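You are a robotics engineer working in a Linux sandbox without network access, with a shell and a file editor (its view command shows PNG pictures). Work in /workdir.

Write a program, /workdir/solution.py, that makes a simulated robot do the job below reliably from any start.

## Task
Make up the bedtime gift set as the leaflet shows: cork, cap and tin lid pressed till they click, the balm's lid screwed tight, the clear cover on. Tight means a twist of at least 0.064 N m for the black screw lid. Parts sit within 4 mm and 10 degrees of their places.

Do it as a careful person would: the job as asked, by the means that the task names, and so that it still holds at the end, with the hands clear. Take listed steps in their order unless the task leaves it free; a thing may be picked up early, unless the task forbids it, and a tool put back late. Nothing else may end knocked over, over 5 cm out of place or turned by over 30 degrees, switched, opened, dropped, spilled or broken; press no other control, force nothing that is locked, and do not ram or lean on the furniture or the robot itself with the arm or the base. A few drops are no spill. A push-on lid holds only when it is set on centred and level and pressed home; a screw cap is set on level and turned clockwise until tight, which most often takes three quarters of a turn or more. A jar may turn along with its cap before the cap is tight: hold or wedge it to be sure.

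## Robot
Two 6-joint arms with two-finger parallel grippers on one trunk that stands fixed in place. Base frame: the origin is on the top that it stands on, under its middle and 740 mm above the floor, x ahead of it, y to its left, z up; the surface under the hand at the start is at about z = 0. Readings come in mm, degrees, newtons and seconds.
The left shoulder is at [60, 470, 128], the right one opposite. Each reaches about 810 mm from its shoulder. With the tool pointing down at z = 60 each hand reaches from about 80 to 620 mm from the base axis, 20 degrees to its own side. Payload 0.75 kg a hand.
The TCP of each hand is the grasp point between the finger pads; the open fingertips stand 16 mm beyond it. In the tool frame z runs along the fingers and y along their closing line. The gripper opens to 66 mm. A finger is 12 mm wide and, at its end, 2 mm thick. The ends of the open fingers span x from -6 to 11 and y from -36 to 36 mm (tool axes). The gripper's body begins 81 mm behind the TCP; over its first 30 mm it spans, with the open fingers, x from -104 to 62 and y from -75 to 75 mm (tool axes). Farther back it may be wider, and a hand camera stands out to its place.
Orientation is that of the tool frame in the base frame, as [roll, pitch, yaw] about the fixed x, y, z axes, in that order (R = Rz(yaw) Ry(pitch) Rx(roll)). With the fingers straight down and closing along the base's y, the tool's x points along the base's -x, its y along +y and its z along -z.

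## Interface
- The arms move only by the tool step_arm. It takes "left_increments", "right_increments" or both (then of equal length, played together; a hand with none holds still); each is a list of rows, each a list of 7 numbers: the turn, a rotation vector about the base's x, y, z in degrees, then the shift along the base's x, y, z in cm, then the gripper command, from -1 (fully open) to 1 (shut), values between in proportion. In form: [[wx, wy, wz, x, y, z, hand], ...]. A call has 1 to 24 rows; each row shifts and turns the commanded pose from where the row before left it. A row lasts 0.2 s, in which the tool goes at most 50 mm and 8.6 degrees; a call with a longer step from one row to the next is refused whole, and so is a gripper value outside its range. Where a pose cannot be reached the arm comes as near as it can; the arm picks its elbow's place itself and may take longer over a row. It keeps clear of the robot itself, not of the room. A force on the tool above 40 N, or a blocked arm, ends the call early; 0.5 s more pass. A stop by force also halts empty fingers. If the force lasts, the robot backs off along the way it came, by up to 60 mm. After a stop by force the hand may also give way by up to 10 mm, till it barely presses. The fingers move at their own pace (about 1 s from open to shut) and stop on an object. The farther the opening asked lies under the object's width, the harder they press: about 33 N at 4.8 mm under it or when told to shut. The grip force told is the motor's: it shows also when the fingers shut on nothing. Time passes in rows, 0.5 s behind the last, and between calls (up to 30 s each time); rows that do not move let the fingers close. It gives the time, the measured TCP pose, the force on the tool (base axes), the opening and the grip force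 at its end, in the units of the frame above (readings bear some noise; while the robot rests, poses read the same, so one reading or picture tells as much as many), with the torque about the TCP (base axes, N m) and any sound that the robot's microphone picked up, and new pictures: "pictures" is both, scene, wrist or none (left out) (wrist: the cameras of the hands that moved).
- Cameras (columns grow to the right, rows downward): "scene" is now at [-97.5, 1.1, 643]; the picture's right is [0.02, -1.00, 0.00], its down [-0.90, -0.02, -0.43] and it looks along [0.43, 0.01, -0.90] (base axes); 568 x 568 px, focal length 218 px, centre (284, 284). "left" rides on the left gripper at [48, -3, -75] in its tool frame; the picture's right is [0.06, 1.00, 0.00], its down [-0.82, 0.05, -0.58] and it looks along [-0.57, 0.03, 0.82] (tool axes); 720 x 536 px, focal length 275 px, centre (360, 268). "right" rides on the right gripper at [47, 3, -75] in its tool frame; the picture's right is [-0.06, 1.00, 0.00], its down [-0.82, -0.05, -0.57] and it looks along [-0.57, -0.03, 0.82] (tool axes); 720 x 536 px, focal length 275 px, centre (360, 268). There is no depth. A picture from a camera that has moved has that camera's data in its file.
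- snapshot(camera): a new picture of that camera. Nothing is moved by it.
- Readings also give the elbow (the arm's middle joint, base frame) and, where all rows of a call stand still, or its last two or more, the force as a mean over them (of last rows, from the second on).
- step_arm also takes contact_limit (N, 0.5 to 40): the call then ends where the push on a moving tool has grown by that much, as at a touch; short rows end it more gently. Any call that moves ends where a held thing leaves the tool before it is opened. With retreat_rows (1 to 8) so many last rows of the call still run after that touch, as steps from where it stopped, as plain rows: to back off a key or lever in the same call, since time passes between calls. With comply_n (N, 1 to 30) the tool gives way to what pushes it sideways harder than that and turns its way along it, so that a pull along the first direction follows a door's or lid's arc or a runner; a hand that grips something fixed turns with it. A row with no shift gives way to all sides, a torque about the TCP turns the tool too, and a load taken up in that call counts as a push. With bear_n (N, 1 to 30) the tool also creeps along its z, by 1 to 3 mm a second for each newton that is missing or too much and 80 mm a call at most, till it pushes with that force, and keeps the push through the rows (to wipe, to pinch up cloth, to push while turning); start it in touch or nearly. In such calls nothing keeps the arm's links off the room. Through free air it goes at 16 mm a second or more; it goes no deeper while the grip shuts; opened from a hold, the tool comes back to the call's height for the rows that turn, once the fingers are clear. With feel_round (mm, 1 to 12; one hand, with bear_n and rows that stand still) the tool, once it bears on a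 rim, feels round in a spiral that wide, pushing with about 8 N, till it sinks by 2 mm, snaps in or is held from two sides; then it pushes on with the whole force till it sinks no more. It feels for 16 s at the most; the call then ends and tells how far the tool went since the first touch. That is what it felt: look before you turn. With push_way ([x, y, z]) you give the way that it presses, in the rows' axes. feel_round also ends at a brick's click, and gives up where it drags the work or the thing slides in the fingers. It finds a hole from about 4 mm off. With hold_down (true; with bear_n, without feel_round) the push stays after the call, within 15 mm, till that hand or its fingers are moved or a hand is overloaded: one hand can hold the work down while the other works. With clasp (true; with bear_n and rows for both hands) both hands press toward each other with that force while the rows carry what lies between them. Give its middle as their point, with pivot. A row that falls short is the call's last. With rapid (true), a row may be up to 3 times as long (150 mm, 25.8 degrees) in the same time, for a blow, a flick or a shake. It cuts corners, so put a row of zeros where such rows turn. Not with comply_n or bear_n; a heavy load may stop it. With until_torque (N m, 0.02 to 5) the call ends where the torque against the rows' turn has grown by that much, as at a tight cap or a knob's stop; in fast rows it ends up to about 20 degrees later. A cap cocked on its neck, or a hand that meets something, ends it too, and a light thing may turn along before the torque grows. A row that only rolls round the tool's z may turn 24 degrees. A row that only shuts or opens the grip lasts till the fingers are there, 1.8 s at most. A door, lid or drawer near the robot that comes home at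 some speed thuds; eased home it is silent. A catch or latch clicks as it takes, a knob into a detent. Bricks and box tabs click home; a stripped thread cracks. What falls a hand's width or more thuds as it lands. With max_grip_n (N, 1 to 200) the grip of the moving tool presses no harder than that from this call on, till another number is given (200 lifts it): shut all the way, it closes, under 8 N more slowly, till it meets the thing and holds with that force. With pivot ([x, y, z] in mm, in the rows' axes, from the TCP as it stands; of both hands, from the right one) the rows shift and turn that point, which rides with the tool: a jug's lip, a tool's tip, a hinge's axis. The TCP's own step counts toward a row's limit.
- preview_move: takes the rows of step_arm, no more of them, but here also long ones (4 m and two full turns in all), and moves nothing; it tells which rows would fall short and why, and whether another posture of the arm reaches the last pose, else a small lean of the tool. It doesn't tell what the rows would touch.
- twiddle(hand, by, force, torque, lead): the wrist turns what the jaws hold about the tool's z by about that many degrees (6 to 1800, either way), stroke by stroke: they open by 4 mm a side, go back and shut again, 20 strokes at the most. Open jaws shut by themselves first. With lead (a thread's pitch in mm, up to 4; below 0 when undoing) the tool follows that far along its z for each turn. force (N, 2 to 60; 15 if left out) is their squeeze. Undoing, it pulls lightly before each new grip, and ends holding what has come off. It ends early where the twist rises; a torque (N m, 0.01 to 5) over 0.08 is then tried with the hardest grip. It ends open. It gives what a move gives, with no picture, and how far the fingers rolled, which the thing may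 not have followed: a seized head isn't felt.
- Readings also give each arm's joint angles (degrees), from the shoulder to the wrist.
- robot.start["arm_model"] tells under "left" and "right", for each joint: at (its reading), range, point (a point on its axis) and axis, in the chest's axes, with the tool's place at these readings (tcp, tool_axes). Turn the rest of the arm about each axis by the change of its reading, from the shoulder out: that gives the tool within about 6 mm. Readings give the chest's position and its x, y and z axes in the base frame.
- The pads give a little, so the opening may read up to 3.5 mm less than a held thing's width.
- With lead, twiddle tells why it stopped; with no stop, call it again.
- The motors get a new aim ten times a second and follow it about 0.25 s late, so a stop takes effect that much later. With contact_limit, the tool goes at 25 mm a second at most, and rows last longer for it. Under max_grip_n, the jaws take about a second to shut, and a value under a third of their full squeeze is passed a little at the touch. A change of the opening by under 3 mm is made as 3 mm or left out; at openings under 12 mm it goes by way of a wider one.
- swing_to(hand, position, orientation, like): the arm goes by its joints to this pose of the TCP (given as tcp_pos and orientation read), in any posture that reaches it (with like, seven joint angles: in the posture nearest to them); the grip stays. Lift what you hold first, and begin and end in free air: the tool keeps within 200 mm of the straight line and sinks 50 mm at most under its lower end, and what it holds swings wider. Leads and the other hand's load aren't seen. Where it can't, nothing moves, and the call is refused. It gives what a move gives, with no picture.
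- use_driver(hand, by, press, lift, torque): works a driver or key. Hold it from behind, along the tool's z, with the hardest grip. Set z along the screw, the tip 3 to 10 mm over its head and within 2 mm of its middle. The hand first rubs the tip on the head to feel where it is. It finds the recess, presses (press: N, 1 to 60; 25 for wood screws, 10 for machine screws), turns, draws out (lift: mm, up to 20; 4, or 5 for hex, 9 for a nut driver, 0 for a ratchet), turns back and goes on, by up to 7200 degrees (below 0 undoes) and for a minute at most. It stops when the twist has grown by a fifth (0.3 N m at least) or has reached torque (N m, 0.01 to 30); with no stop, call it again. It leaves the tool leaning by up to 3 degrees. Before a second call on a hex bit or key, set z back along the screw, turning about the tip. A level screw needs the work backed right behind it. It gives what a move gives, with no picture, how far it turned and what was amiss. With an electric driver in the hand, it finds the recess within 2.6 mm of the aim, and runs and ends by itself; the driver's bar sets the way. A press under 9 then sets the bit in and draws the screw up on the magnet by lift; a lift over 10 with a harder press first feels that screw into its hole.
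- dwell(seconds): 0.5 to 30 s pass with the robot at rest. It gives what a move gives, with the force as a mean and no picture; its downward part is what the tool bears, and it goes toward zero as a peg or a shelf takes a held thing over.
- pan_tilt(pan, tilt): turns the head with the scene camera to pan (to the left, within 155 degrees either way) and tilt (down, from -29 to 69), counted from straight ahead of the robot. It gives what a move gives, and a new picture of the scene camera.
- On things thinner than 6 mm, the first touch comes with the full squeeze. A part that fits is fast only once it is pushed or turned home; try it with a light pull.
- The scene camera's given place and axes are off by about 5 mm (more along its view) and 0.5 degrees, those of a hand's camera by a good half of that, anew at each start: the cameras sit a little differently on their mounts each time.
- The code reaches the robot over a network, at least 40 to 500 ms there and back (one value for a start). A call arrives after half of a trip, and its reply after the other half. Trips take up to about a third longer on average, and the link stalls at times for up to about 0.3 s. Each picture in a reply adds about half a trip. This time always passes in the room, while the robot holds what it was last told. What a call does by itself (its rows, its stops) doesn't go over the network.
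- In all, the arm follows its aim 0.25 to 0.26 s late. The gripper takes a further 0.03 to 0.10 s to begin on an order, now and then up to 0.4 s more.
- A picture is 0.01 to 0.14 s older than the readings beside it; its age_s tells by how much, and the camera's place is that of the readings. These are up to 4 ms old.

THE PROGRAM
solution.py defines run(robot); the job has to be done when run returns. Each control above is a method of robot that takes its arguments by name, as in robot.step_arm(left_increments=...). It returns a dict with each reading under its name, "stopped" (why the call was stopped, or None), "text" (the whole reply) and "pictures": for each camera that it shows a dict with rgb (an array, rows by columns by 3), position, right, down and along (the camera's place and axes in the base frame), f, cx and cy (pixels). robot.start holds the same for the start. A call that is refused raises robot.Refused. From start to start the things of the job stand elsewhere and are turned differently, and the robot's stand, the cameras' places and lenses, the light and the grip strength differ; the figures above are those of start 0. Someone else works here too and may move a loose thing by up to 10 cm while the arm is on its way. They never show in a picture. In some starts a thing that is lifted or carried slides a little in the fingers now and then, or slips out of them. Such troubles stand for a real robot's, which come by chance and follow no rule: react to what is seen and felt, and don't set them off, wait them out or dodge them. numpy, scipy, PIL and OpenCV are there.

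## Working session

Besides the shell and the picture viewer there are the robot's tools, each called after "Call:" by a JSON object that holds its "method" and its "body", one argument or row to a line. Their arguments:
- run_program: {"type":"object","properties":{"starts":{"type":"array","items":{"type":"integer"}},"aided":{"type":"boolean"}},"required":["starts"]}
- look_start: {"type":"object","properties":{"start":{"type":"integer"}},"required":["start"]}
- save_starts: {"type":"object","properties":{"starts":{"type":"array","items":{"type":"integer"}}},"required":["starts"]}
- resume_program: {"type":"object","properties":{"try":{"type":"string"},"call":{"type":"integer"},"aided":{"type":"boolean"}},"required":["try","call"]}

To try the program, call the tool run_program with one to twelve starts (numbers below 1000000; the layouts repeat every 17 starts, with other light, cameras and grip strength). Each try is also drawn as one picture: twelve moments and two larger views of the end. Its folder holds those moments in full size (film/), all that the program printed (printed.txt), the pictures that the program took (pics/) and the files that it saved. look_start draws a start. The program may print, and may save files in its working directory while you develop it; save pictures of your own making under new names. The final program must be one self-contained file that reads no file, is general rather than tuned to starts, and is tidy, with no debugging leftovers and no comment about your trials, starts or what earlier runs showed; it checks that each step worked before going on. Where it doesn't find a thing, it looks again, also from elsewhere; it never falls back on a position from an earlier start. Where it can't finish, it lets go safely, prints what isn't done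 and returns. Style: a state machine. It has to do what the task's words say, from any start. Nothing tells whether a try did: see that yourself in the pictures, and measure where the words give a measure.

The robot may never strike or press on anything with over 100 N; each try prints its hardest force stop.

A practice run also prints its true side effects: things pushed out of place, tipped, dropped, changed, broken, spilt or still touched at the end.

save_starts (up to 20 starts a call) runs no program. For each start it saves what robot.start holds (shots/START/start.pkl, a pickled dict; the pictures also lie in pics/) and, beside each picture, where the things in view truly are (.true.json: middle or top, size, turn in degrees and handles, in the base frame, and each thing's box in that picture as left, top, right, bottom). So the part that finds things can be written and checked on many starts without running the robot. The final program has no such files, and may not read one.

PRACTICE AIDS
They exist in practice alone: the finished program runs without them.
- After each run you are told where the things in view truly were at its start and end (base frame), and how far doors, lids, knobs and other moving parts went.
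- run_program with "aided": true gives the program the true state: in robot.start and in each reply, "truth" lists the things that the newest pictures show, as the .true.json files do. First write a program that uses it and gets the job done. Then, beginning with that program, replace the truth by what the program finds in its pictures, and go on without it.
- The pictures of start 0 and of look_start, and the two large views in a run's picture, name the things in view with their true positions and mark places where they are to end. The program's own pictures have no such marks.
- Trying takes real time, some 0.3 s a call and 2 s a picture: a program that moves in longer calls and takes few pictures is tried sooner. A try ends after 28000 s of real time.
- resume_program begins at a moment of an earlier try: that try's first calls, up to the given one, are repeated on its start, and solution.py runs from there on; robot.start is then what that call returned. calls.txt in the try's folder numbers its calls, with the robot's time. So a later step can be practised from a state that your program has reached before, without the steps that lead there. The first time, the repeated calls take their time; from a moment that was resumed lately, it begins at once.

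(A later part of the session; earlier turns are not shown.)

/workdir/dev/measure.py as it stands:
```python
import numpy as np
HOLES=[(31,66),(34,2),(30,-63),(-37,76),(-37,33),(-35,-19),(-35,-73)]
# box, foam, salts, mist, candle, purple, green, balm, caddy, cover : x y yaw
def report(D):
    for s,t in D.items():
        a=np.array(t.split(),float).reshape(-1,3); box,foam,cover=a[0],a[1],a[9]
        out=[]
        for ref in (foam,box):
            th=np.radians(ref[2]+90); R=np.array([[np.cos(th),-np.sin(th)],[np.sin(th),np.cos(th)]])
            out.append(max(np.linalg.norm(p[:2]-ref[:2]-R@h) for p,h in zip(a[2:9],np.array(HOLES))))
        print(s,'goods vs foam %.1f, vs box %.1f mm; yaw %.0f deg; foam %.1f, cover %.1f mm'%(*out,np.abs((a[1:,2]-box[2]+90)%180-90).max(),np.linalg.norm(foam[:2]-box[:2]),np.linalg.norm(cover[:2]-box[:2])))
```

View /workdir/tmp/m.png

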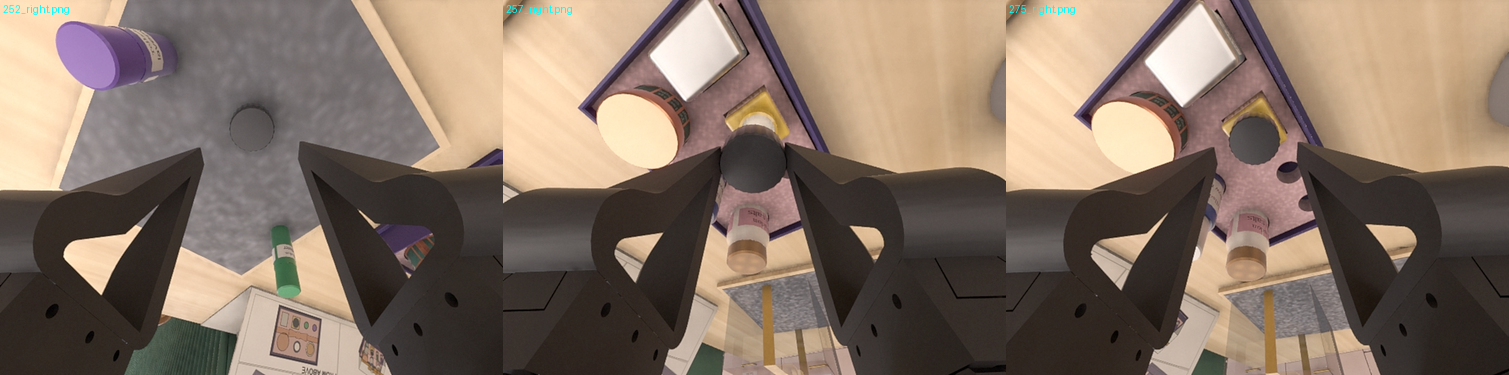

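Call:
{"method": "run_program", "body": {
  "starts": [189,190,191,192,193,194,195,196,197,198,199,200]
}}

```text
start 189: the program ran to its end; ended at 774 s after 287 calls; force stops 0; side effects: none; picture: runs/047_start189/film.png
truly, at the start (base frame, mm): purple gift box base middle [291.0, -63.0, 17.0], turned -96.0 degrees; pink foam insert middle [235.0, 236.0, 22.0], turned -90.0 degrees; bath salts jar middle [443.0, -425.0, 44.0], turned -84.0 degrees; pillow mist bottle middle [435.0, -340.0, 57.0], turned -84.0 degrees; travel candle tin middle [422.0, -261.0, 36.0], turned -84.0 degrees; purple roll-on oil middle [309.0, -444.0, 47.0], turned -84.0 degrees; green roll-on oil middle [356.0, -258.0, 47.0], turned -84.0 degrees; square balm jar middle [371.0, -387.0, 35.0], turned -76.0 degrees; teal tea caddy middle [362.0, -321.0, 42.0], turned -90.0 degrees; clear gift cover middle [403.0, 236.0, 73.0], turned -90.0 degrees; cork stopper middle [244.0, -445.0, 22.0], turned 96.0 degrees; white spray cap middle [233.0, -331.0, 25.0], turned 96.0 degrees; copper tin lid middle [292.0, -269.0, 18.0], turned 96.0 degrees; black screw lid middle [297.0, -369.0, 19.0], turned 96.0 degrees; gift set leaflet middle [604.0, -16.0, 133.0], turned -90.0 degrees; gift packaging board middle [323.0, 236.0, 6.0], turned -90.0 degrees
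truly, at the end (base frame, mm): purple gift box base middle [286.0, -62.0, 17.0], turned -97.0 degrees; pink foam insert middle [285.0, -62.0, 16.0], turned -97.0 degrees; bath salts jar middle [324.0, -1.0, 38.0], turned -97.0 degrees; pillow mist bottle middle [319.0, -64.0, 51.0], turned -98.0 degrees; travel candle tin middle [307.0, -128.0, 30.0], turned -98.0 degrees; purple roll-on oil middle [258.0, 18.0, 41.0], turned -98.0 degrees; green roll-on oil middle [253.0, -23.0, 41.0], turned -102.0 degrees; square balm jar middle [249.0, -75.0, 29.0], turned -97.0 degrees; teal tea caddy middle [242.0, -129.0, 36.0], turned -97.0 degrees; clear gift cover middle [284.0, -63.0, 67.0], turned -97.0 degrees; cork stopper middle [324.0, -1.0, 73.0], turned 142.0 degrees; white spray cap middle [319.0, -64.0, 88.0], turned 110.0 degrees; copper tin lid middle [307.0, -128.0, 52.0], turned 112.0 degrees; black screw lid middle [249.0, -75.0, 49.0], turned -22.0 degrees; gift goods board middle [335.0, -350.0, 6.0], turned -84.0 degrees; gift packaging board middle [323.0, 236.0, 6.0], turned -90.0 degrees
The gift set is made up.

start 190: the program ran to its end; ended at 716 s after 288 calls; force stops 0; side effects: none; picture: runs/047_start190/film.png
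truly, at the start (base frame, mm): purple gift box base middle [294.0, -63.0, 17.0], turned -69.0 degrees; pink foam insert middle [201.0, 244.0, 22.0], turned -87.0 degrees; bath salts jar middle [429.0, -433.0, 44.0], turned -87.0 degrees; pillow mist bottle middle [425.0, -348.0, 57.0], turned -87.0 degrees; travel candle tin middle [417.0, -269.0, 36.0], turned -87.0 degrees; purple roll-on oil middle [294.0, -444.0, 47.0], turned -87.0 degrees; green roll-on oil middle [351.0, -262.0, 47.0], turned -87.0 degrees; square balm jar middle [359.0, -391.0, 35.0], turned -79.0 degrees; teal tea caddy middle [354.0, -325.0, 42.0], turned -93.0 degrees; clear gift cover middle [369.0, 254.0, 73.0], turned -87.0 degrees; cork stopper middle [229.0, -442.0, 22.0], turned 93.0 degrees; white spray cap middle [224.0, -327.0, 25.0], turned 93.0 degrees; copper tin lid middle [286.0, -270.0, 18.0], turned 93.0 degrees; black screw lid middle [286.0, -370.0, 19.0], turned 93.0 degrees; gift goods board middle [325.0, -353.0, 6.0], turned -87.0 degrees; gift packaging board middle [289.0, 249.0, 6.0], turned -87.0 degrees
truly, at the end (base frame, mm): purple gift box base middle [293.0, -70.0, 17.0], turned -73.0 degrees; pink foam insert middle [293.0, -69.0, 16.0], turned -73.0 degrees; bath salts jar middle [304.0, 3.0, 38.0], turned -73.0 degrees; pillow mist bottle middle [325.0, -57.0, 51.0], turned -73.0 degrees; travel candle tin middle [339.0, -120.0, 30.0], turned -73.0 degrees; purple roll-on oil middle [235.0, -5.0, 41.0], turned -71.0 degrees; green roll-on oil middle [249.0, -47.0, 41.0], turned -74.0 degrees; square balm jar middle [264.0, -97.0, 29.0], turned -75.0 degrees; teal tea caddy middle [280.0, -148.0, 36.0], turned -74.0 degrees; clear gift cover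 middle [292.0, -72.0, 67.0], turned -74.0 degrees; cork stopper middle [304.0, 3.0, 73.0], turned 137.0 degrees; white spray cap middle [325.0, -57.0, 88.0], turned 107.0 degrees; copper tin lid middle [339.0, -120.0, 52.0], turned 122.0 degrees; black screw lid middle [264.0, -97.0, 49.0], turned -30.0 degrees; gift goods board middle [325.0, -353.0, 6.0], turned -87.0 degrees; gift packaging board middle [289.0, 249.0, 6.0], turned -87.0 degrees
The gift set is made up.

start 191: the program ran to its end; ended at 761 s after 281 calls; force stops 0; side effects: none; picture: runs/047_start191/film.png
truly, at the start (base frame, mm): purple gift box base middle [317.0, 28.0, 17.0], turned -95.0 degrees; pink foam insert middle [275.0, 328.0, 22.0], turned -92.0 degrees; bath salts jar middle [431.0, -456.0, 44.0], turned -95.0 degrees; pillow mist bottle middle [438.0, -371.0, 57.0], turned -95.0 degrees; travel candle tin middle [440.0, -291.0, 36.0], turned -95.0 degrees; purple roll-on oil middle [296.0, -449.0, 47.0], turned -95.0 degrees; green roll-on oil middle [376.0, -275.0, 47.0], turned -95.0 degrees; square balm jar middle [367.0, -405.0, 35.0], turned -87.0 degrees; teal tea caddy middle [370.0, -338.0, 42.0], turned -100.0 degrees; clear gift cover middle [443.0, 323.0, 73.0], turned -92.0 degrees; cork stopper middle [231.0, -439.0, 22.0], turned 85.0 degrees; white spray cap middle [241.0, -324.0, 25.0], turned 85.0 degrees; copper tin lid middle [310.0, -275.0, 18.0], turned 85.0 degrees; black screw lid middle [297.0, -374.0, 19.0], turned 85.0 degrees; gift set leaflet middle [600.0, -30.0, 133.0], turned -90.0 degrees; gift packaging board middle [363.0, 326.0, 6.0], turned -92.0 degrees
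truly, at the end (base frame, mm): purple gift box base middle [313.0, 30.0, 17.0], turned -96.0 degrees; pink foam insert middle [314.0, 31.0, 16.0], turned -96.0 degrees; bath salts jar middle [352.0, 92.0, 38.0], turned -96.0 degrees; pillow mist bottle middle [348.0, 29.0, 51.0], turned -96.0 degrees; travel candle tin middle [337.0, -35.0, 30.0], turned -96.0 degrees; purple roll-on oil middle [286.0, 110.0, 41.0], turned -95.0 degrees; green roll-on oil middle [281.0, 68.0, 41.0], turned -96.0 degrees; square balm jar middle [277.0, 16.0, 29.0], turned -98.0 degrees; teal tea caddy middle [270.0, -38.0, 36.0], turned -96.0 degrees; clear gift cover middle [315.0, 28.0, 67.0], turned -96.0 degrees; cork stopper middle [352.0, 92.0, 73.0], turned -143.0 degrees; white spray cap middle [348.0, 29.0, 88.0], turned 99.0 degrees; copper tin lid middle [337.0, -35.0, 52.0], turned 144.0 degrees; black screw lid middle [277.0, 16.0, 49.0], turned -68.0 degrees; gift goods board middle [338.0, -363.0, 6.0], turned -95.0 degrees; gift packaging board middle [363.0, 326.0, 6.0], turned -92.0 degrees
The gift set is made up.

start 192: the program ran to its end; ended at 736 s after 296 calls; force stops 0; side effects: none; picture: runs/047_start192/film.png
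truly, at the start (base frame, mm): purple gift box base middle [284.0, -62.0, 17.0], turned -71.0 degrees; pink foam insert middle [220.0, 294.0, 22.0], turned -103.0 degrees; bath salts jar middle [439.0, -451.0, 44.0], turned -90.0 degrees; pillow mist bottle middle [440.0, -366.0, 57.0], turned -90.0 degrees; travel candle tin middle [435.0, -286.0, 36.0], turned -90.0 degrees; purple roll-on oil middle [304.0, -456.0, 47.0], turned -90.0 degrees; green roll-on oil middle [370.0, -276.0, 47.0], turned -90.0 degrees; square balm jar middle [372.0, -406.0, 35.0], turned -82.0 degrees; teal tea caddy middle [370.0, -339.0, 42.0], turned -96.0 degrees; clear gift cover middle [384.0, 256.0, 73.0], turned -103.0 degrees; cork stopper middle [239.0, -451.0, 22.0], turned 90.0 degrees; white spray cap middle [240.0, -336.0, 25.0], turned 90.0 degrees; copper tin lid middle [305.0, -281.0, 18.0], turned 90.0 degrees; black screw lid middle [300.0, -381.0, 19.0], turned 90.0 degrees; gift goods board middle [340.0, -366.0, 6.0], turned -90.0 degrees; gift packaging board middle [306.0, 274.0, 6.0], turned -103.0 degrees
truly, at the end (base frame, mm): purple gift box base middle [279.0, -63.0, 17.0], turned -73.0 degrees; pink foam insert middle [279.0, -62.0, 16.0], turned -73.0 degrees; bath salts jar middle [289.0, 9.0, 38.0], turned -72.0 degrees; pillow mist bottle middle [312.0, -51.0, 51.0], turned -72.0 degrees; travel candle tin middle [326.0, -115.0, 30.0], turned -72.0 degrees; purple roll-on oil middle [222.0, 0.0, 41.0], turned -72.0 degrees; green roll-on oil middle [233.0, -41.0, 41.0], turned -76.0 degrees; square balm jar middle [250.0, -91.0, 29.0], turned -74.0 degrees; teal tea caddy middle [267.0, -143.0, 36.0], turned -73.0 degrees; clear gift cover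 middle [279.0, -63.0, 67.0], turned -73.0 degrees; cork stopper middle [289.0, 9.0, 73.0], turned 138.0 degrees; white spray cap middle [312.0, -51.0, 88.0], turned 121.0 degrees; copper tin lid middle [326.0, -115.0, 52.0], turned 107.0 degrees; black screw lid middle [250.0, -91.0, 49.0], turned -29.0 degrees; gift goods board middle [340.0, -366.0, 6.0], turned -90.0 degrees; gift packaging board middle [306.0, 274.0, 6.0], turned -103.0 degrees
The gift set is made up.

start 193: the program ran to its end; ended at 753 s after 272 calls; force stops 0; side effects: none; picture: runs/047_start193/film.png
truly, at the start (base frame, mm): purple gift box base middle [305.0, -43.0, 17.0], turned -96.0 degrees; pink foam insert middle [223.0, 301.0, 22.0], turned -99.0 degrees; bath salts jar middle [445.0, -455.0, 44.0], turned -86.0 degrees; pillow mist bottle middle [439.0, -370.0, 57.0], turned -86.0 degrees; travel candle tin middle [429.0, -290.0, 36.0], turned -86.0 degrees; purple roll-on oil middle [311.0, -469.0, 47.0], turned -86.0 degrees; green roll-on oil middle [363.0, -285.0, 47.0], turned -86.0 degrees; square balm jar middle [374.0, -414.0, 35.0], turned -78.0 degrees; teal tea caddy middle [368.0, -347.0, 42.0], turned -92.0 degrees; clear gift cover middle [389.0, 275.0, 73.0], turned -99.0 degrees; cork stopper middle [246.0, -468.0, 22.0], turned 94.0 degrees; white spray cap middle [238.0, -353.0, 25.0], turned 94.0 degrees; copper tin lid middle [299.0, -294.0, 18.0], turned 94.0 degrees; black screw lid middle [301.0, -394.0, 19.0], turned 94.0 degrees; gift set leaflet middle [600.0, -30.0, 133.0], turned -90.0 degrees; gift packaging board middle [310.0, 287.0, 6.0], turned -99.0 degrees
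truly, at the end (base frame, mm): purple gift box base middle [303.0, -45.0, 17.0], turned -96.0 degrees; pink foam insert middle [302.0, -46.0, 16.0], turned -96.0 degrees; bath salts jar middle [340.0, 17.0, 38.0], turned -96.0 degrees; pillow mist bottle middle [337.0, -47.0, 51.0], turned -95.0 degrees; travel candle tin middle [327.0, -112.0, 30.0], turned -96.0 degrees; purple roll-on oil middle [273.0, 33.0, 41.0], turned -95.0 degrees; green roll-on oil middle [269.0, -9.0, 41.0], turned -96.0 degrees; square balm jar middle [265.0, -60.0, 29.0], turned -96.0 degrees; teal tea caddy middle [261.0, -114.0, 36.0], turned -96.0 degrees; clear gift cover middle [304.0, -46.0, 67.0], turned -96.0 degrees; cork stopper middle [340.0, 17.0, 73.0], turned 139.0 degrees; white spray cap middle [337.0, -47.0, 88.0], turned 120.0 degrees; copper tin lid middle [327.0, -112.0, 52.0], turned 69.0 degrees; black screw lid middle [265.0, -60.0, 49.0], turned -21.0 degrees; gift goods board middle [340.0, -376.0, 6.0], turned -86.0 degrees; gift packaging board middle [310.0, 287.0, 6.0], turned -99.0 degrees
The gift set is made up.

start 194: the program ran to its end; ended at 767 s after 287 calls; force stops 1, the hardest at 40 N; side effects: none; picture: runs/047_start194/film.png
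truly, at the start (base frame, mm): purple gift box base middle [261.0, -52.0, 17.0], turned -74.0 degrees; pink foam insert middle [208.0, 261.0, 22.0], turned -85.0 degrees; bath salts jar middle [418.0, -461.0, 44.0], turned -91.0 degrees; pillow mist bottle middle [419.0, -376.0, 57.0], turned -91.0 degrees; travel candle tin middle [415.0, -295.0, 36.0], turned -91.0 degrees; purple roll-on oil middle [283.0, -464.0, 47.0], turned -91.0 degrees; green roll-on oil middle [351.0, -285.0, 47.0], turned -91.0 degrees; square balm jar middle [351.0, -415.0, 35.0], turned -83.0 degrees; teal tea caddy middle [350.0, -348.0, 42.0], turned -96.0 degrees; clear gift cover middle [375.0, 275.0, 73.0], turned -85.0 degrees; cork stopper middle [218.0, -458.0, 22.0], turned 89.0 degrees; white spray cap middle [220.0, -343.0, 25.0], turned 89.0 degrees; copper tin lid middle [286.0, -289.0, 18.0], turned 89.0 degrees; black screw lid middle [279.0, -389.0, 19.0], turned 89.0 degrees; gift set leaflet middle [592.0, -16.0, 133.0], turned -88.0 degrees; gift packaging board middle [295.0, 268.0, 6.0], turned -85.0 degrees
truly, at the end (base frame, mm): purple gift box base middle [261.0, -55.0, 17.0], turned -74.0 degrees; pink foam insert middle [261.0, -55.0, 16.0], turned -74.0 degrees; bath salts jar middle [273.0, 16.0, 38.0], turned -75.0 degrees; pillow mist bottle middle [294.0, -44.0, 51.0], turned -74.0 degrees; travel candle tin middle [308.0, -108.0, 30.0], turned -75.0 degrees; purple roll-on oil middle [205.0, 9.0, 41.0], turned -74.0 degrees; green roll-on oil middle [217.0, -33.0, 41.0], turned -73.0 degrees; square balm jar middle [232.0, -83.0, 29.0], turned -74.0 degrees; teal tea caddy middle [248.0, -135.0, 36.0], turned -75.0 degrees; clear gift cover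 middle [263.0, -56.0, 67.0], turned -74.0 degrees; cork stopper middle [273.0, 16.0, 73.0], turned 74.0 degrees; white spray cap middle [294.0, -44.0, 88.0], turned 113.0 degrees; copper tin lid middle [308.0, -108.0, 52.0], turned 109.0 degrees; black screw lid middle [232.0, -83.0, 49.0], turned -28.0 degrees; gift goods board middle [319.0, -374.0, 6.0], turned -91.0 degrees; gift packaging board middle [295.0, 268.0, 6.0], turned -85.0 degrees
insert: the left arm stopped: stopped in row 7 (left hand): the force on the tool passed its limit at 40 N (the readings are from after the stop); the commanded pose is now the measured one
The gift set is made up.

start 195: the program ran to its end; ended at 760 s after 280 calls; force stops 0; side effects: none; picture: runs/047_start195/film.png
truly, at the start (base frame, mm): purple gift box base middle [248.0, -59.0, 17.0], turned -72.0 degrees; pink foam insert middle [219.0, 283.0, 22.0], turned -100.0 degrees; bath salts jar middle [449.0, -472.0, 44.0], turned -90.0 degrees; pillow mist bottle middle [449.0, -387.0, 57.0], turned -90.0 degrees; travel candle tin middle [444.0, -307.0, 36.0], turned -90.0 degrees; purple roll-on oil middle [314.0, -476.0, 47.0], turned -90.0 degrees; green roll-on oil middle [379.0, -296.0, 47.0], turned -90.0 degrees; square balm jar middle [381.0, -426.0, 35.0], turned -82.0 degrees; teal tea caddy middle [379.0, -359.0, 42.0], turned -96.0 degrees; clear gift cover middle [385.0, 253.0, 73.0], turned -100.0 degrees; cork stopper middle [249.0, -471.0, 22.0], turned 90.0 degrees; white spray cap middle [249.0, -356.0, 25.0], turned 90.0 degrees; copper tin lid middle [314.0, -301.0, 18.0], turned 90.0 degrees; black screw lid middle [309.0, -401.0, 19.0], turned 90.0 degrees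; gift goods board middle [349.0, -386.0, 6.0], turned -90.0 degrees; gift packaging board middle [306.0, 267.0, 6.0], turned -100.0 degrees
truly, at the end (base frame, mm): purple gift box base middle [244.0, -61.0, 17.0], turned -75.0 degrees; pink foam insert middle [245.0, -62.0, 16.0], turned -75.0 degrees; bath salts jar middle [257.0, 11.0, 38.0], turned -76.0 degrees; pillow mist bottle middle [277.0, -50.0, 51.0], turned -75.0 degrees; travel candle tin middle [290.0, -114.0, 30.0], turned -75.0 degrees; purple roll-on oil middle [191.0, 3.0, 41.0], turned -76.0 degrees; green roll-on oil middle [201.0, -38.0, 41.0], turned -75.0 degrees; square balm jar middle [215.0, -88.0, 29.0], turned -77.0 degrees; teal tea caddy middle [229.0, -141.0, 36.0], turned -75.0 degrees; clear gift cover middle [242.0, -61.0, 67.0], turned -75.0 degrees; cork stopper middle [257.0, 11.0, 73.0], turned 165.0 degrees; white spray cap middle [277.0, -50.0, 88.0], turned 122.0 degrees; copper tin lid middle [290.0, -114.0, 52.0], turned 60.0 degrees; black screw lid middle [215.0, -88.0, 49.0], turned -31.0 degrees; gift goods board middle [349.0, -386.0, 6.0], turned -90.0 degrees; gift packaging board middle [306.0, 267.0, 6.0], turned -100.0 degrees
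The gift set is made up.

start 196: the program ran to its end; ended at 754 s after 292 calls; force stops 0; side effects: none; picture: runs/047_start196/film.png
truly, at the start (base frame, mm): purple gift box base middle [256.0, -53.0, 17.0], turned -95.0 degrees; pink foam insert middle [208.0, 228.0, 22.0], turned -92.0 degrees; bath salts jar middle [429.0, -426.0, 44.0], turned -87.0 degrees; pillow mist bottle middle [425.0, -341.0, 57.0], turned -87.0 degrees; travel candle tin middle [416.0, -262.0, 36.0], turned -87.0 degrees; purple roll-on oil middle [294.0, -438.0, 47.0], turned -87.0 degrees; green roll-on oil middle [351.0, -255.0, 47.0], turned -87.0 degrees; square balm jar middle [359.0, -385.0, 35.0], turned -79.0 degrees; teal tea caddy middle [354.0, -318.0, 42.0], turned -93.0 degrees; clear gift cover middle [375.0, 222.0, 73.0], turned -92.0 degrees; cork stopper middle [229.0, -436.0, 22.0], turned 93.0 degrees; white spray cap middle [224.0, -321.0, 25.0], turned 93.0 degrees; copper tin lid middle [286.0, -263.0, 18.0], turned 93.0 degrees; black screw lid middle [286.0, -363.0, 19.0], turned 93.0 degrees; gift goods board middle [325.0, -346.0, 6.0], turned -87.0 degrees; gift packaging board middle [295.0, 225.0, 6.0], turned -92.0 degrees
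truly, at the end (base frame, mm): purple gift box base middle [254.0, -53.0, 17.0], turned -97.0 degrees; pink foam insert middle [254.0, -53.0, 16.0], turned -98.0 degrees; bath salts jar middle [294.0, 7.0, 38.0], turned -98.0 degrees; pillow mist bottle middle [289.0, -56.0, 51.0], turned -97.0 degrees; travel candle tin middle [276.0, -120.0, 30.0], turned -96.0 degrees; purple roll-on oil middle [227.0, 28.0, 41.0], turned -98.0 degrees; green roll-on oil middle [221.0, -15.0, 41.0], turned -99.0 degrees; square balm jar middle [216.0, -66.0, 29.0], turned -98.0 degrees; teal tea caddy middle [210.0, -121.0, 36.0], turned -98.0 degrees; clear gift cover middle [252.0, -53.0, 67.0], turned -97.0 degrees; cork stopper middle [294.0, 7.0, 73.0], turned 146.0 degrees; white spray cap middle [289.0, -56.0, 88.0], turned 113.0 degrees; copper tin lid middle [276.0, -120.0, 52.0], turned 69.0 degrees; black screw lid middle [216.0, -66.0, 49.0], turned -24.0 degrees; gift goods board middle [325.0, -346.0, 6.0], turned -87.0 degrees; gift packaging board middle [295.0, 225.0, 6.0], turned -92.0 degrees
grasp: the tin lid is not between the fingers
The gift set is made up.

start 197: the program ran to its end; ended at 723 s after 298 calls; force stops 0; side effects: none; picture: runs/047_start197/film.png
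truly, at the start (base frame, mm): purple gift box base middle [246.0, 2.0, 17.0], turned -106.0 degrees; pink foam insert middle [240.0, 362.0, 22.0], turned -97.0 degrees; bath salts jar middle [428.0, -441.0, 44.0], turned -94.0 degrees; pillow mist bottle middle [434.0, -357.0, 57.0], turned -94.0 degrees; travel candle tin middle [434.0, -276.0, 36.0], turned -94.0 degrees; purple roll-on oil middle [293.0, -438.0, 47.0], turned -94.0 degrees; green roll-on oil middle [370.0, -262.0, 47.0], turned -94.0 degrees; square balm jar middle [363.0, -392.0, 35.0], turned -86.0 degrees; teal tea caddy middle [366.0, -325.0, 42.0], turned -99.0 degrees; clear gift cover middle [407.0, 343.0, 73.0], turned -97.0 degrees; cork stopper middle [229.0, -428.0, 22.0], turned 86.0 degrees; white spray cap middle [236.0, -314.0, 25.0], turned 86.0 degrees; copper tin lid middle [305.0, -263.0, 18.0], turned 86.0 degrees; black screw lid middle [293.0, -362.0, 19.0], turned 86.0 degrees; gift goods board middle [334.0, -350.0, 6.0], turned -94.0 degrees; gift set leaflet middle [600.0, -30.0, 133.0], turned -90.0 degrees
truly, at the end (base frame, mm): purple gift box base middle [243.0, 1.0, 17.0], turned -106.0 degrees; pink foam insert middle [244.0, 2.0, 16.0], turned -106.0 degrees; bath salts jar middle [291.0, 56.0, 38.0], turned -108.0 degrees; pillow mist bottle middle [276.0, -7.0, 51.0], turned -107.0 degrees; travel candle tin middle [256.0, -68.0, 30.0], turned -107.0 degrees; purple roll-on oil middle [229.0, 86.0, 41.0], turned -107.0 degrees; green roll-on oil middle [217.0, 44.0, 41.0], turned -108.0 degrees; square balm jar middle [205.0, -7.0, 29.0], turned -107.0 degrees; teal tea caddy middle [190.0, -60.0, 36.0], turned -106.0 degrees; clear gift cover middle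 [245.0, -1.0, 67.0], turned -106.0 degrees; cork stopper middle [291.0, 56.0, 73.0], turned 139.0 degrees; white spray cap middle [276.0, -7.0, 88.0], turned 103.0 degrees; copper tin lid middle [256.0, -68.0, 52.0], turned -110.0 degrees; black screw lid middle [205.0, -7.0, 49.0], turned -64.0 degrees; gift goods board middle [334.0, -350.0, 6.0], turned -94.0 degrees; gift packaging board middle [327.0, 352.0, 6.0], turned -97.0 degrees
The gift set is made up.

start 198: the program ran to its end; ended at 772 s after 275 calls; force stops 0; side effects: none; picture: runs/047_start198/film.png
truly, at the start (base frame, mm): purple gift box base middle [280.0, -47.0, 17.0], turned -87.0 degrees; pink foam insert middle [220.0, 267.0, 22.0], turned -94.0 degrees; bath salts jar middle [427.0, -430.0, 44.0], turned -91.0 degrees; pillow mist bottle middle [428.0, -345.0, 57.0], turned -91.0 degrees; travel candle tin middle [424.0, -265.0, 36.0], turned -91.0 degrees; purple roll-on oil middle [292.0, -434.0, 47.0], turned -91.0 degrees; green roll-on oil middle [359.0, -255.0, 47.0], turned -91.0 degrees; square balm jar middle [359.0, -385.0, 35.0], turned -83.0 degrees; teal tea caddy middle [358.0, -318.0, 42.0], turned -96.0 degrees; clear gift cover middle [388.0, 256.0, 73.0], turned -94.0 degrees; cork stopper middle [227.0, -428.0, 22.0], turned 89.0 degrees; white spray cap middle [228.0, -313.0, 25.0], turned 89.0 degrees; copper tin lid middle [294.0, -259.0, 18.0], turned 89.0 degrees; black screw lid middle [288.0, -359.0, 19.0], turned 89.0 degrees; gift goods board middle [328.0, -344.0, 6.0], turned -91.0 degrees; gift packaging board middle [308.0, 261.0, 6.0], turned -94.0 degrees
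truly, at the end (base frame, mm): purple gift box base middle [276.0, -49.0, 17.0], turned -88.0 degrees; pink foam insert middle [276.0, -49.0, 16.0], turned -88.0 degrees; bath salts jar middle [306.0, 18.0, 38.0], turned -88.0 degrees; pillow mist bottle middle [311.0, -46.0, 51.0], turned -88.0 degrees; travel candle tin middle [309.0, -111.0, 30.0], turned -88.0 degrees; purple roll-on oil middle [238.0, 26.0, 41.0], turned -88.0 degrees; green roll-on oil middle [237.0, -17.0, 41.0], turned -88.0 degrees; square balm jar middle [242.0, -69.0, 29.0], turned -91.0 degrees; teal tea caddy middle [244.0, -123.0, 36.0], turned -88.0 degrees; clear gift cover middle [275.0, -49.0, 67.0], turned -88.0 degrees; cork stopper middle [306.0, 18.0, 73.0], turned 140.0 degrees; white spray cap middle [311.0, -46.0, 88.0], turned 106.0 degrees; copper tin lid middle [309.0, -111.0, 52.0], turned 121.0 degrees; black screw lid middle [242.0, -69.0, 49.0], turned -44.0 degrees; gift goods board middle [328.0, -344.0, 6.0], turned -91.0 degrees; gift packaging board middle [308.0, 261.0, 6.0], turned -94.0 degrees
The gift set is made up.

start 199: the program ran to its end; ended at 710 s after 283 calls; force stops 0; side effects: none; picture: runs/047_start199/film.png
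truly, at the start (base frame, mm): purple gift box base middle [309.0, -12.0, 17.0], turned -95.0 degrees; pink foam insert middle [250.0, 333.0, 22.0], turned -87.0 degrees; bath salts jar middle [420.0, -448.0, 44.0], turned -94.0 degrees; pillow mist bottle middle [427.0, -363.0, 57.0], turned -94.0 degrees; travel candle tin middle [428.0, -283.0, 36.0], turned -94.0 degrees; purple roll-on oil middle [285.0, -442.0, 47.0], turned -94.0 degrees; green roll-on oil middle [364.0, -268.0, 47.0], turned -94.0 degrees; square balm jar middle [356.0, -397.0, 35.0], turned -86.0 degrees; teal tea caddy middle [359.0, -330.0, 42.0], turned -100.0 degrees; clear gift cover middle [417.0, 341.0, 73.0], turned -87.0 degrees; cork stopper middle [221.0, -432.0, 22.0], turned 86.0 degrees; white spray cap middle [230.0, -317.0, 25.0], turned 86.0 degrees; copper tin lid middle [299.0, -268.0, 18.0], turned 86.0 degrees; black screw lid middle [286.0, -367.0, 19.0], turned 86.0 degrees; gift goods board middle [327.0, -355.0, 6.0], turned -94.0 degrees; gift set leaflet middle [600.0, -30.0, 133.0], turned -90.0 degrees
truly, at the end (base frame, mm): purple gift box base middle [303.0, -13.0, 17.0], turned -96.0 degrees; pink foam insert middle [303.0, -14.0, 16.0], turned -96.0 degrees; bath salts jar middle [341.0, 47.0, 38.0], turned -96.0 degrees; pillow mist bottle middle [337.0, -15.0, 51.0], turned -95.0 degrees; travel candle tin middle [326.0, -80.0, 30.0], turned -96.0 degrees; purple roll-on oil middle [275.0, 66.0, 41.0], turned -95.0 degrees; green roll-on oil middle [270.0, 23.0, 41.0], turned -95.0 degrees; square balm jar middle [267.0, -30.0, 29.0], turned -97.0 degrees; teal tea caddy middle [259.0, -82.0, 36.0], turned -96.0 degrees; clear gift cover middle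 [304.0, -15.0, 67.0], turned -96.0 degrees; cork stopper middle [341.0, 47.0, 73.0], turned -52.0 degrees; white spray cap middle [337.0, -15.0, 88.0], turned 95.0 degrees; copper tin lid middle [326.0, -80.0, 52.0], turned 174.0 degrees; black screw lid middle [267.0, -30.0, 49.0], turned -66.0 degrees; gift goods board middle [327.0, -355.0, 6.0], turned -94.0 degrees; gift packaging board middle [337.0, 337.0, 6.0], turned -87.0 degrees
The gift set is made up.

start 200: the program ran to its end; ended at 733 s after 305 calls; force stops 0; side effects: none; picture: runs/047_start200/film.png
truly, at the start (base frame, mm): purple gift box base middle [263.0, 58.0, 17.0], turned -76.0 degrees; pink foam insert middle [245.0, 347.0, 22.0], turned -89.0 degrees; bath salts jar middle [439.0, -460.0, 44.0], turned -92.0 degrees; pillow mist bottle middle [441.0, -375.0, 57.0], turned -92.0 degrees; travel candle tin middle [439.0, -295.0, 36.0], turned -92.0 degrees; purple roll-on oil middle [303.0, -461.0, 47.0], turned -92.0 degrees; green roll-on oil middle [374.0, -283.0, 47.0], turned -92.0 degrees; square balm jar middle [372.0, -413.0, 35.0], turned -84.0 degrees; teal tea caddy middle [372.0, -346.0, 42.0], turned -97.0 degrees; clear gift cover middle [413.0, 351.0, 73.0], turned -89.0 degrees; cork stopper middle [239.0, -454.0, 22.0], turned 88.0 degrees; white spray cap middle [242.0, -339.0, 25.0], turned 88.0 degrees; copper tin lid middle [309.0, -286.0, 18.0], turned 88.0 degrees; black screw lid middle [301.0, -386.0, 19.0], turned 88.0 degrees; gift set leaflet middle [574.0, -14.0, 133.0], turned -90.0 degrees; gift goods board middle [341.0, -372.0, 6.0], turned -92.0 degrees
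truly, at the end (base frame, mm): purple gift box base middle [261.0, 57.0, 17.0], turned -81.0 degrees; pink foam insert middle [261.0, 56.0, 16.0], turned -81.0 degrees; bath salts jar middle [281.0, 126.0, 38.0], turned -81.0 degrees; pillow mist bottle middle [294.0, 64.0, 51.0], turned -80.0 degrees; travel candle tin middle [301.0, -2.0, 30.0], turned -80.0 degrees; purple roll-on oil middle [213.0, 126.0, 41.0], turned -82.0 degrees; green roll-on oil middle [220.0, 82.0, 41.0], turned -80.0 degrees; square balm jar middle [229.0, 31.0, 29.0], turned -82.0 degrees; teal tea caddy middle [238.0, -22.0, 36.0], turned -81.0 degrees; clear gift cover middle [261.0, 58.0, 67.0], turned -81.0 degrees; cork stopper middle [281.0, 126.0, 73.0], turned -124.0 degrees; white spray cap middle [294.0, 64.0, 88.0], turned 119.0 degrees; copper tin lid middle [301.0, -2.0, 52.0], turned -156.0 degrees; black screw lid middle [229.0, 31.0, 49.0], turned -23.0 degrees; gift goods board middle [341.0, -372.0, 6.0], turned -92.0 degrees; gift packaging board middle [333.0, 349.0, 6.0], turned -89.0 degrees
carry: the right arm stopped: stopped in row 5 (right hand): the held thing left the tool; the commanded pose is now the measured one
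The gift set is made up.
```

```bash
cd /workdir; ls; cmp solution.py tmp/final_046.py && echo same; wc solution.py; cat tmp/m46.py | head -50; ls tries 2>/dev/null | tail -30
```

```text
build.sh
dev
pics
runs
shots
solution.py
src
start0
tmp
same
  2142  12343 101496 solution.py
import sys; sys.path.insert(0,'dev')
from measure import report
report({
177:"256 -53 -77 255 -53 -77 271 18 -77 288 -43 -78 298 -108 -77 203 13 -78 212 -28 -78 224 -79 -77 237 -131 -77 255 -54 -77",
178:"246 -64 -73 246 -64 -74 257 8 -72 279 -52 -73 293 -116 -73 190 -1 -73 201 -42 -73 217 -91 -74 234 -144 -73 248 -64 -73",
179:"252 -54 -98 252 -55 -98 293 7 -97 286 -57 -98 274 -121 -98 226 26 -98 219 -16 -99 214 -68 -98 207 -122 -98 253 -53 -98",
180:"245 3 -106 244 3 -107 293 58 -105 278 -5 -104 256 -66 -107 231 88 -108 218 46 -105 205 -4 -107 191 -57 -107 245 4 -106",
181:"277 -49 -88 277 -49 -89 306 17 -88 311 -47 -88 309 -112 -88 238 27 -89 239 -16 -88 242 -69 -89 244 -123 -88 277 -51 -88",
182:"306 -12 -98 306 -11 -98 345 50 -97 339 -14 -97 327 -78 -97 280 70 -98 273 27 -97 269 -25 -100 260 -79 -98 307 -14 -98",
183:"266 53 -82 266 52 -82 288 121 -83 300 59 -82 304 -6 -82 217 121 -85 224 79 -82 234 28 -82 241 -25 -82 268 52 -82",
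184:"255 -80 -90 255 -81 -91 287 -16 -90 290 -80 -90 285 -144 -89 219 -4 -91 219 -46 -90 221 -99 -93 220 -154 90 256 -81 -90",
185:"246 -81 -107 246 -80 -107 295 -27 -108 279 -89 -107 256 -150 -108 232 4 -101 219 -38 -109 206 -88 -107 190 -140 -107 247 -82 72",
186:"314 -66 -70 314 -66 -70 320 8 -71 346 -53 -70 363 -115 -70 253 -7 -62 267 -47 -70 287 -96 -72 306 -147 -70 312 -66 -70",
187:"297 -76 -84 296 -77 -84 322 -9 -83 331 -71 -83 333 -137 -82 251 -4 -84 255 -48 -84 263 -100 -87 269 -152 -84 298 -78 -85",
188:"302 37 -109 302 36 -109 352 88 -109 334 27 -110 310 -33 -112 292 118 -116 277 78 -109 263 29 -108 245 -21 -108 300 38 -109",
})
```

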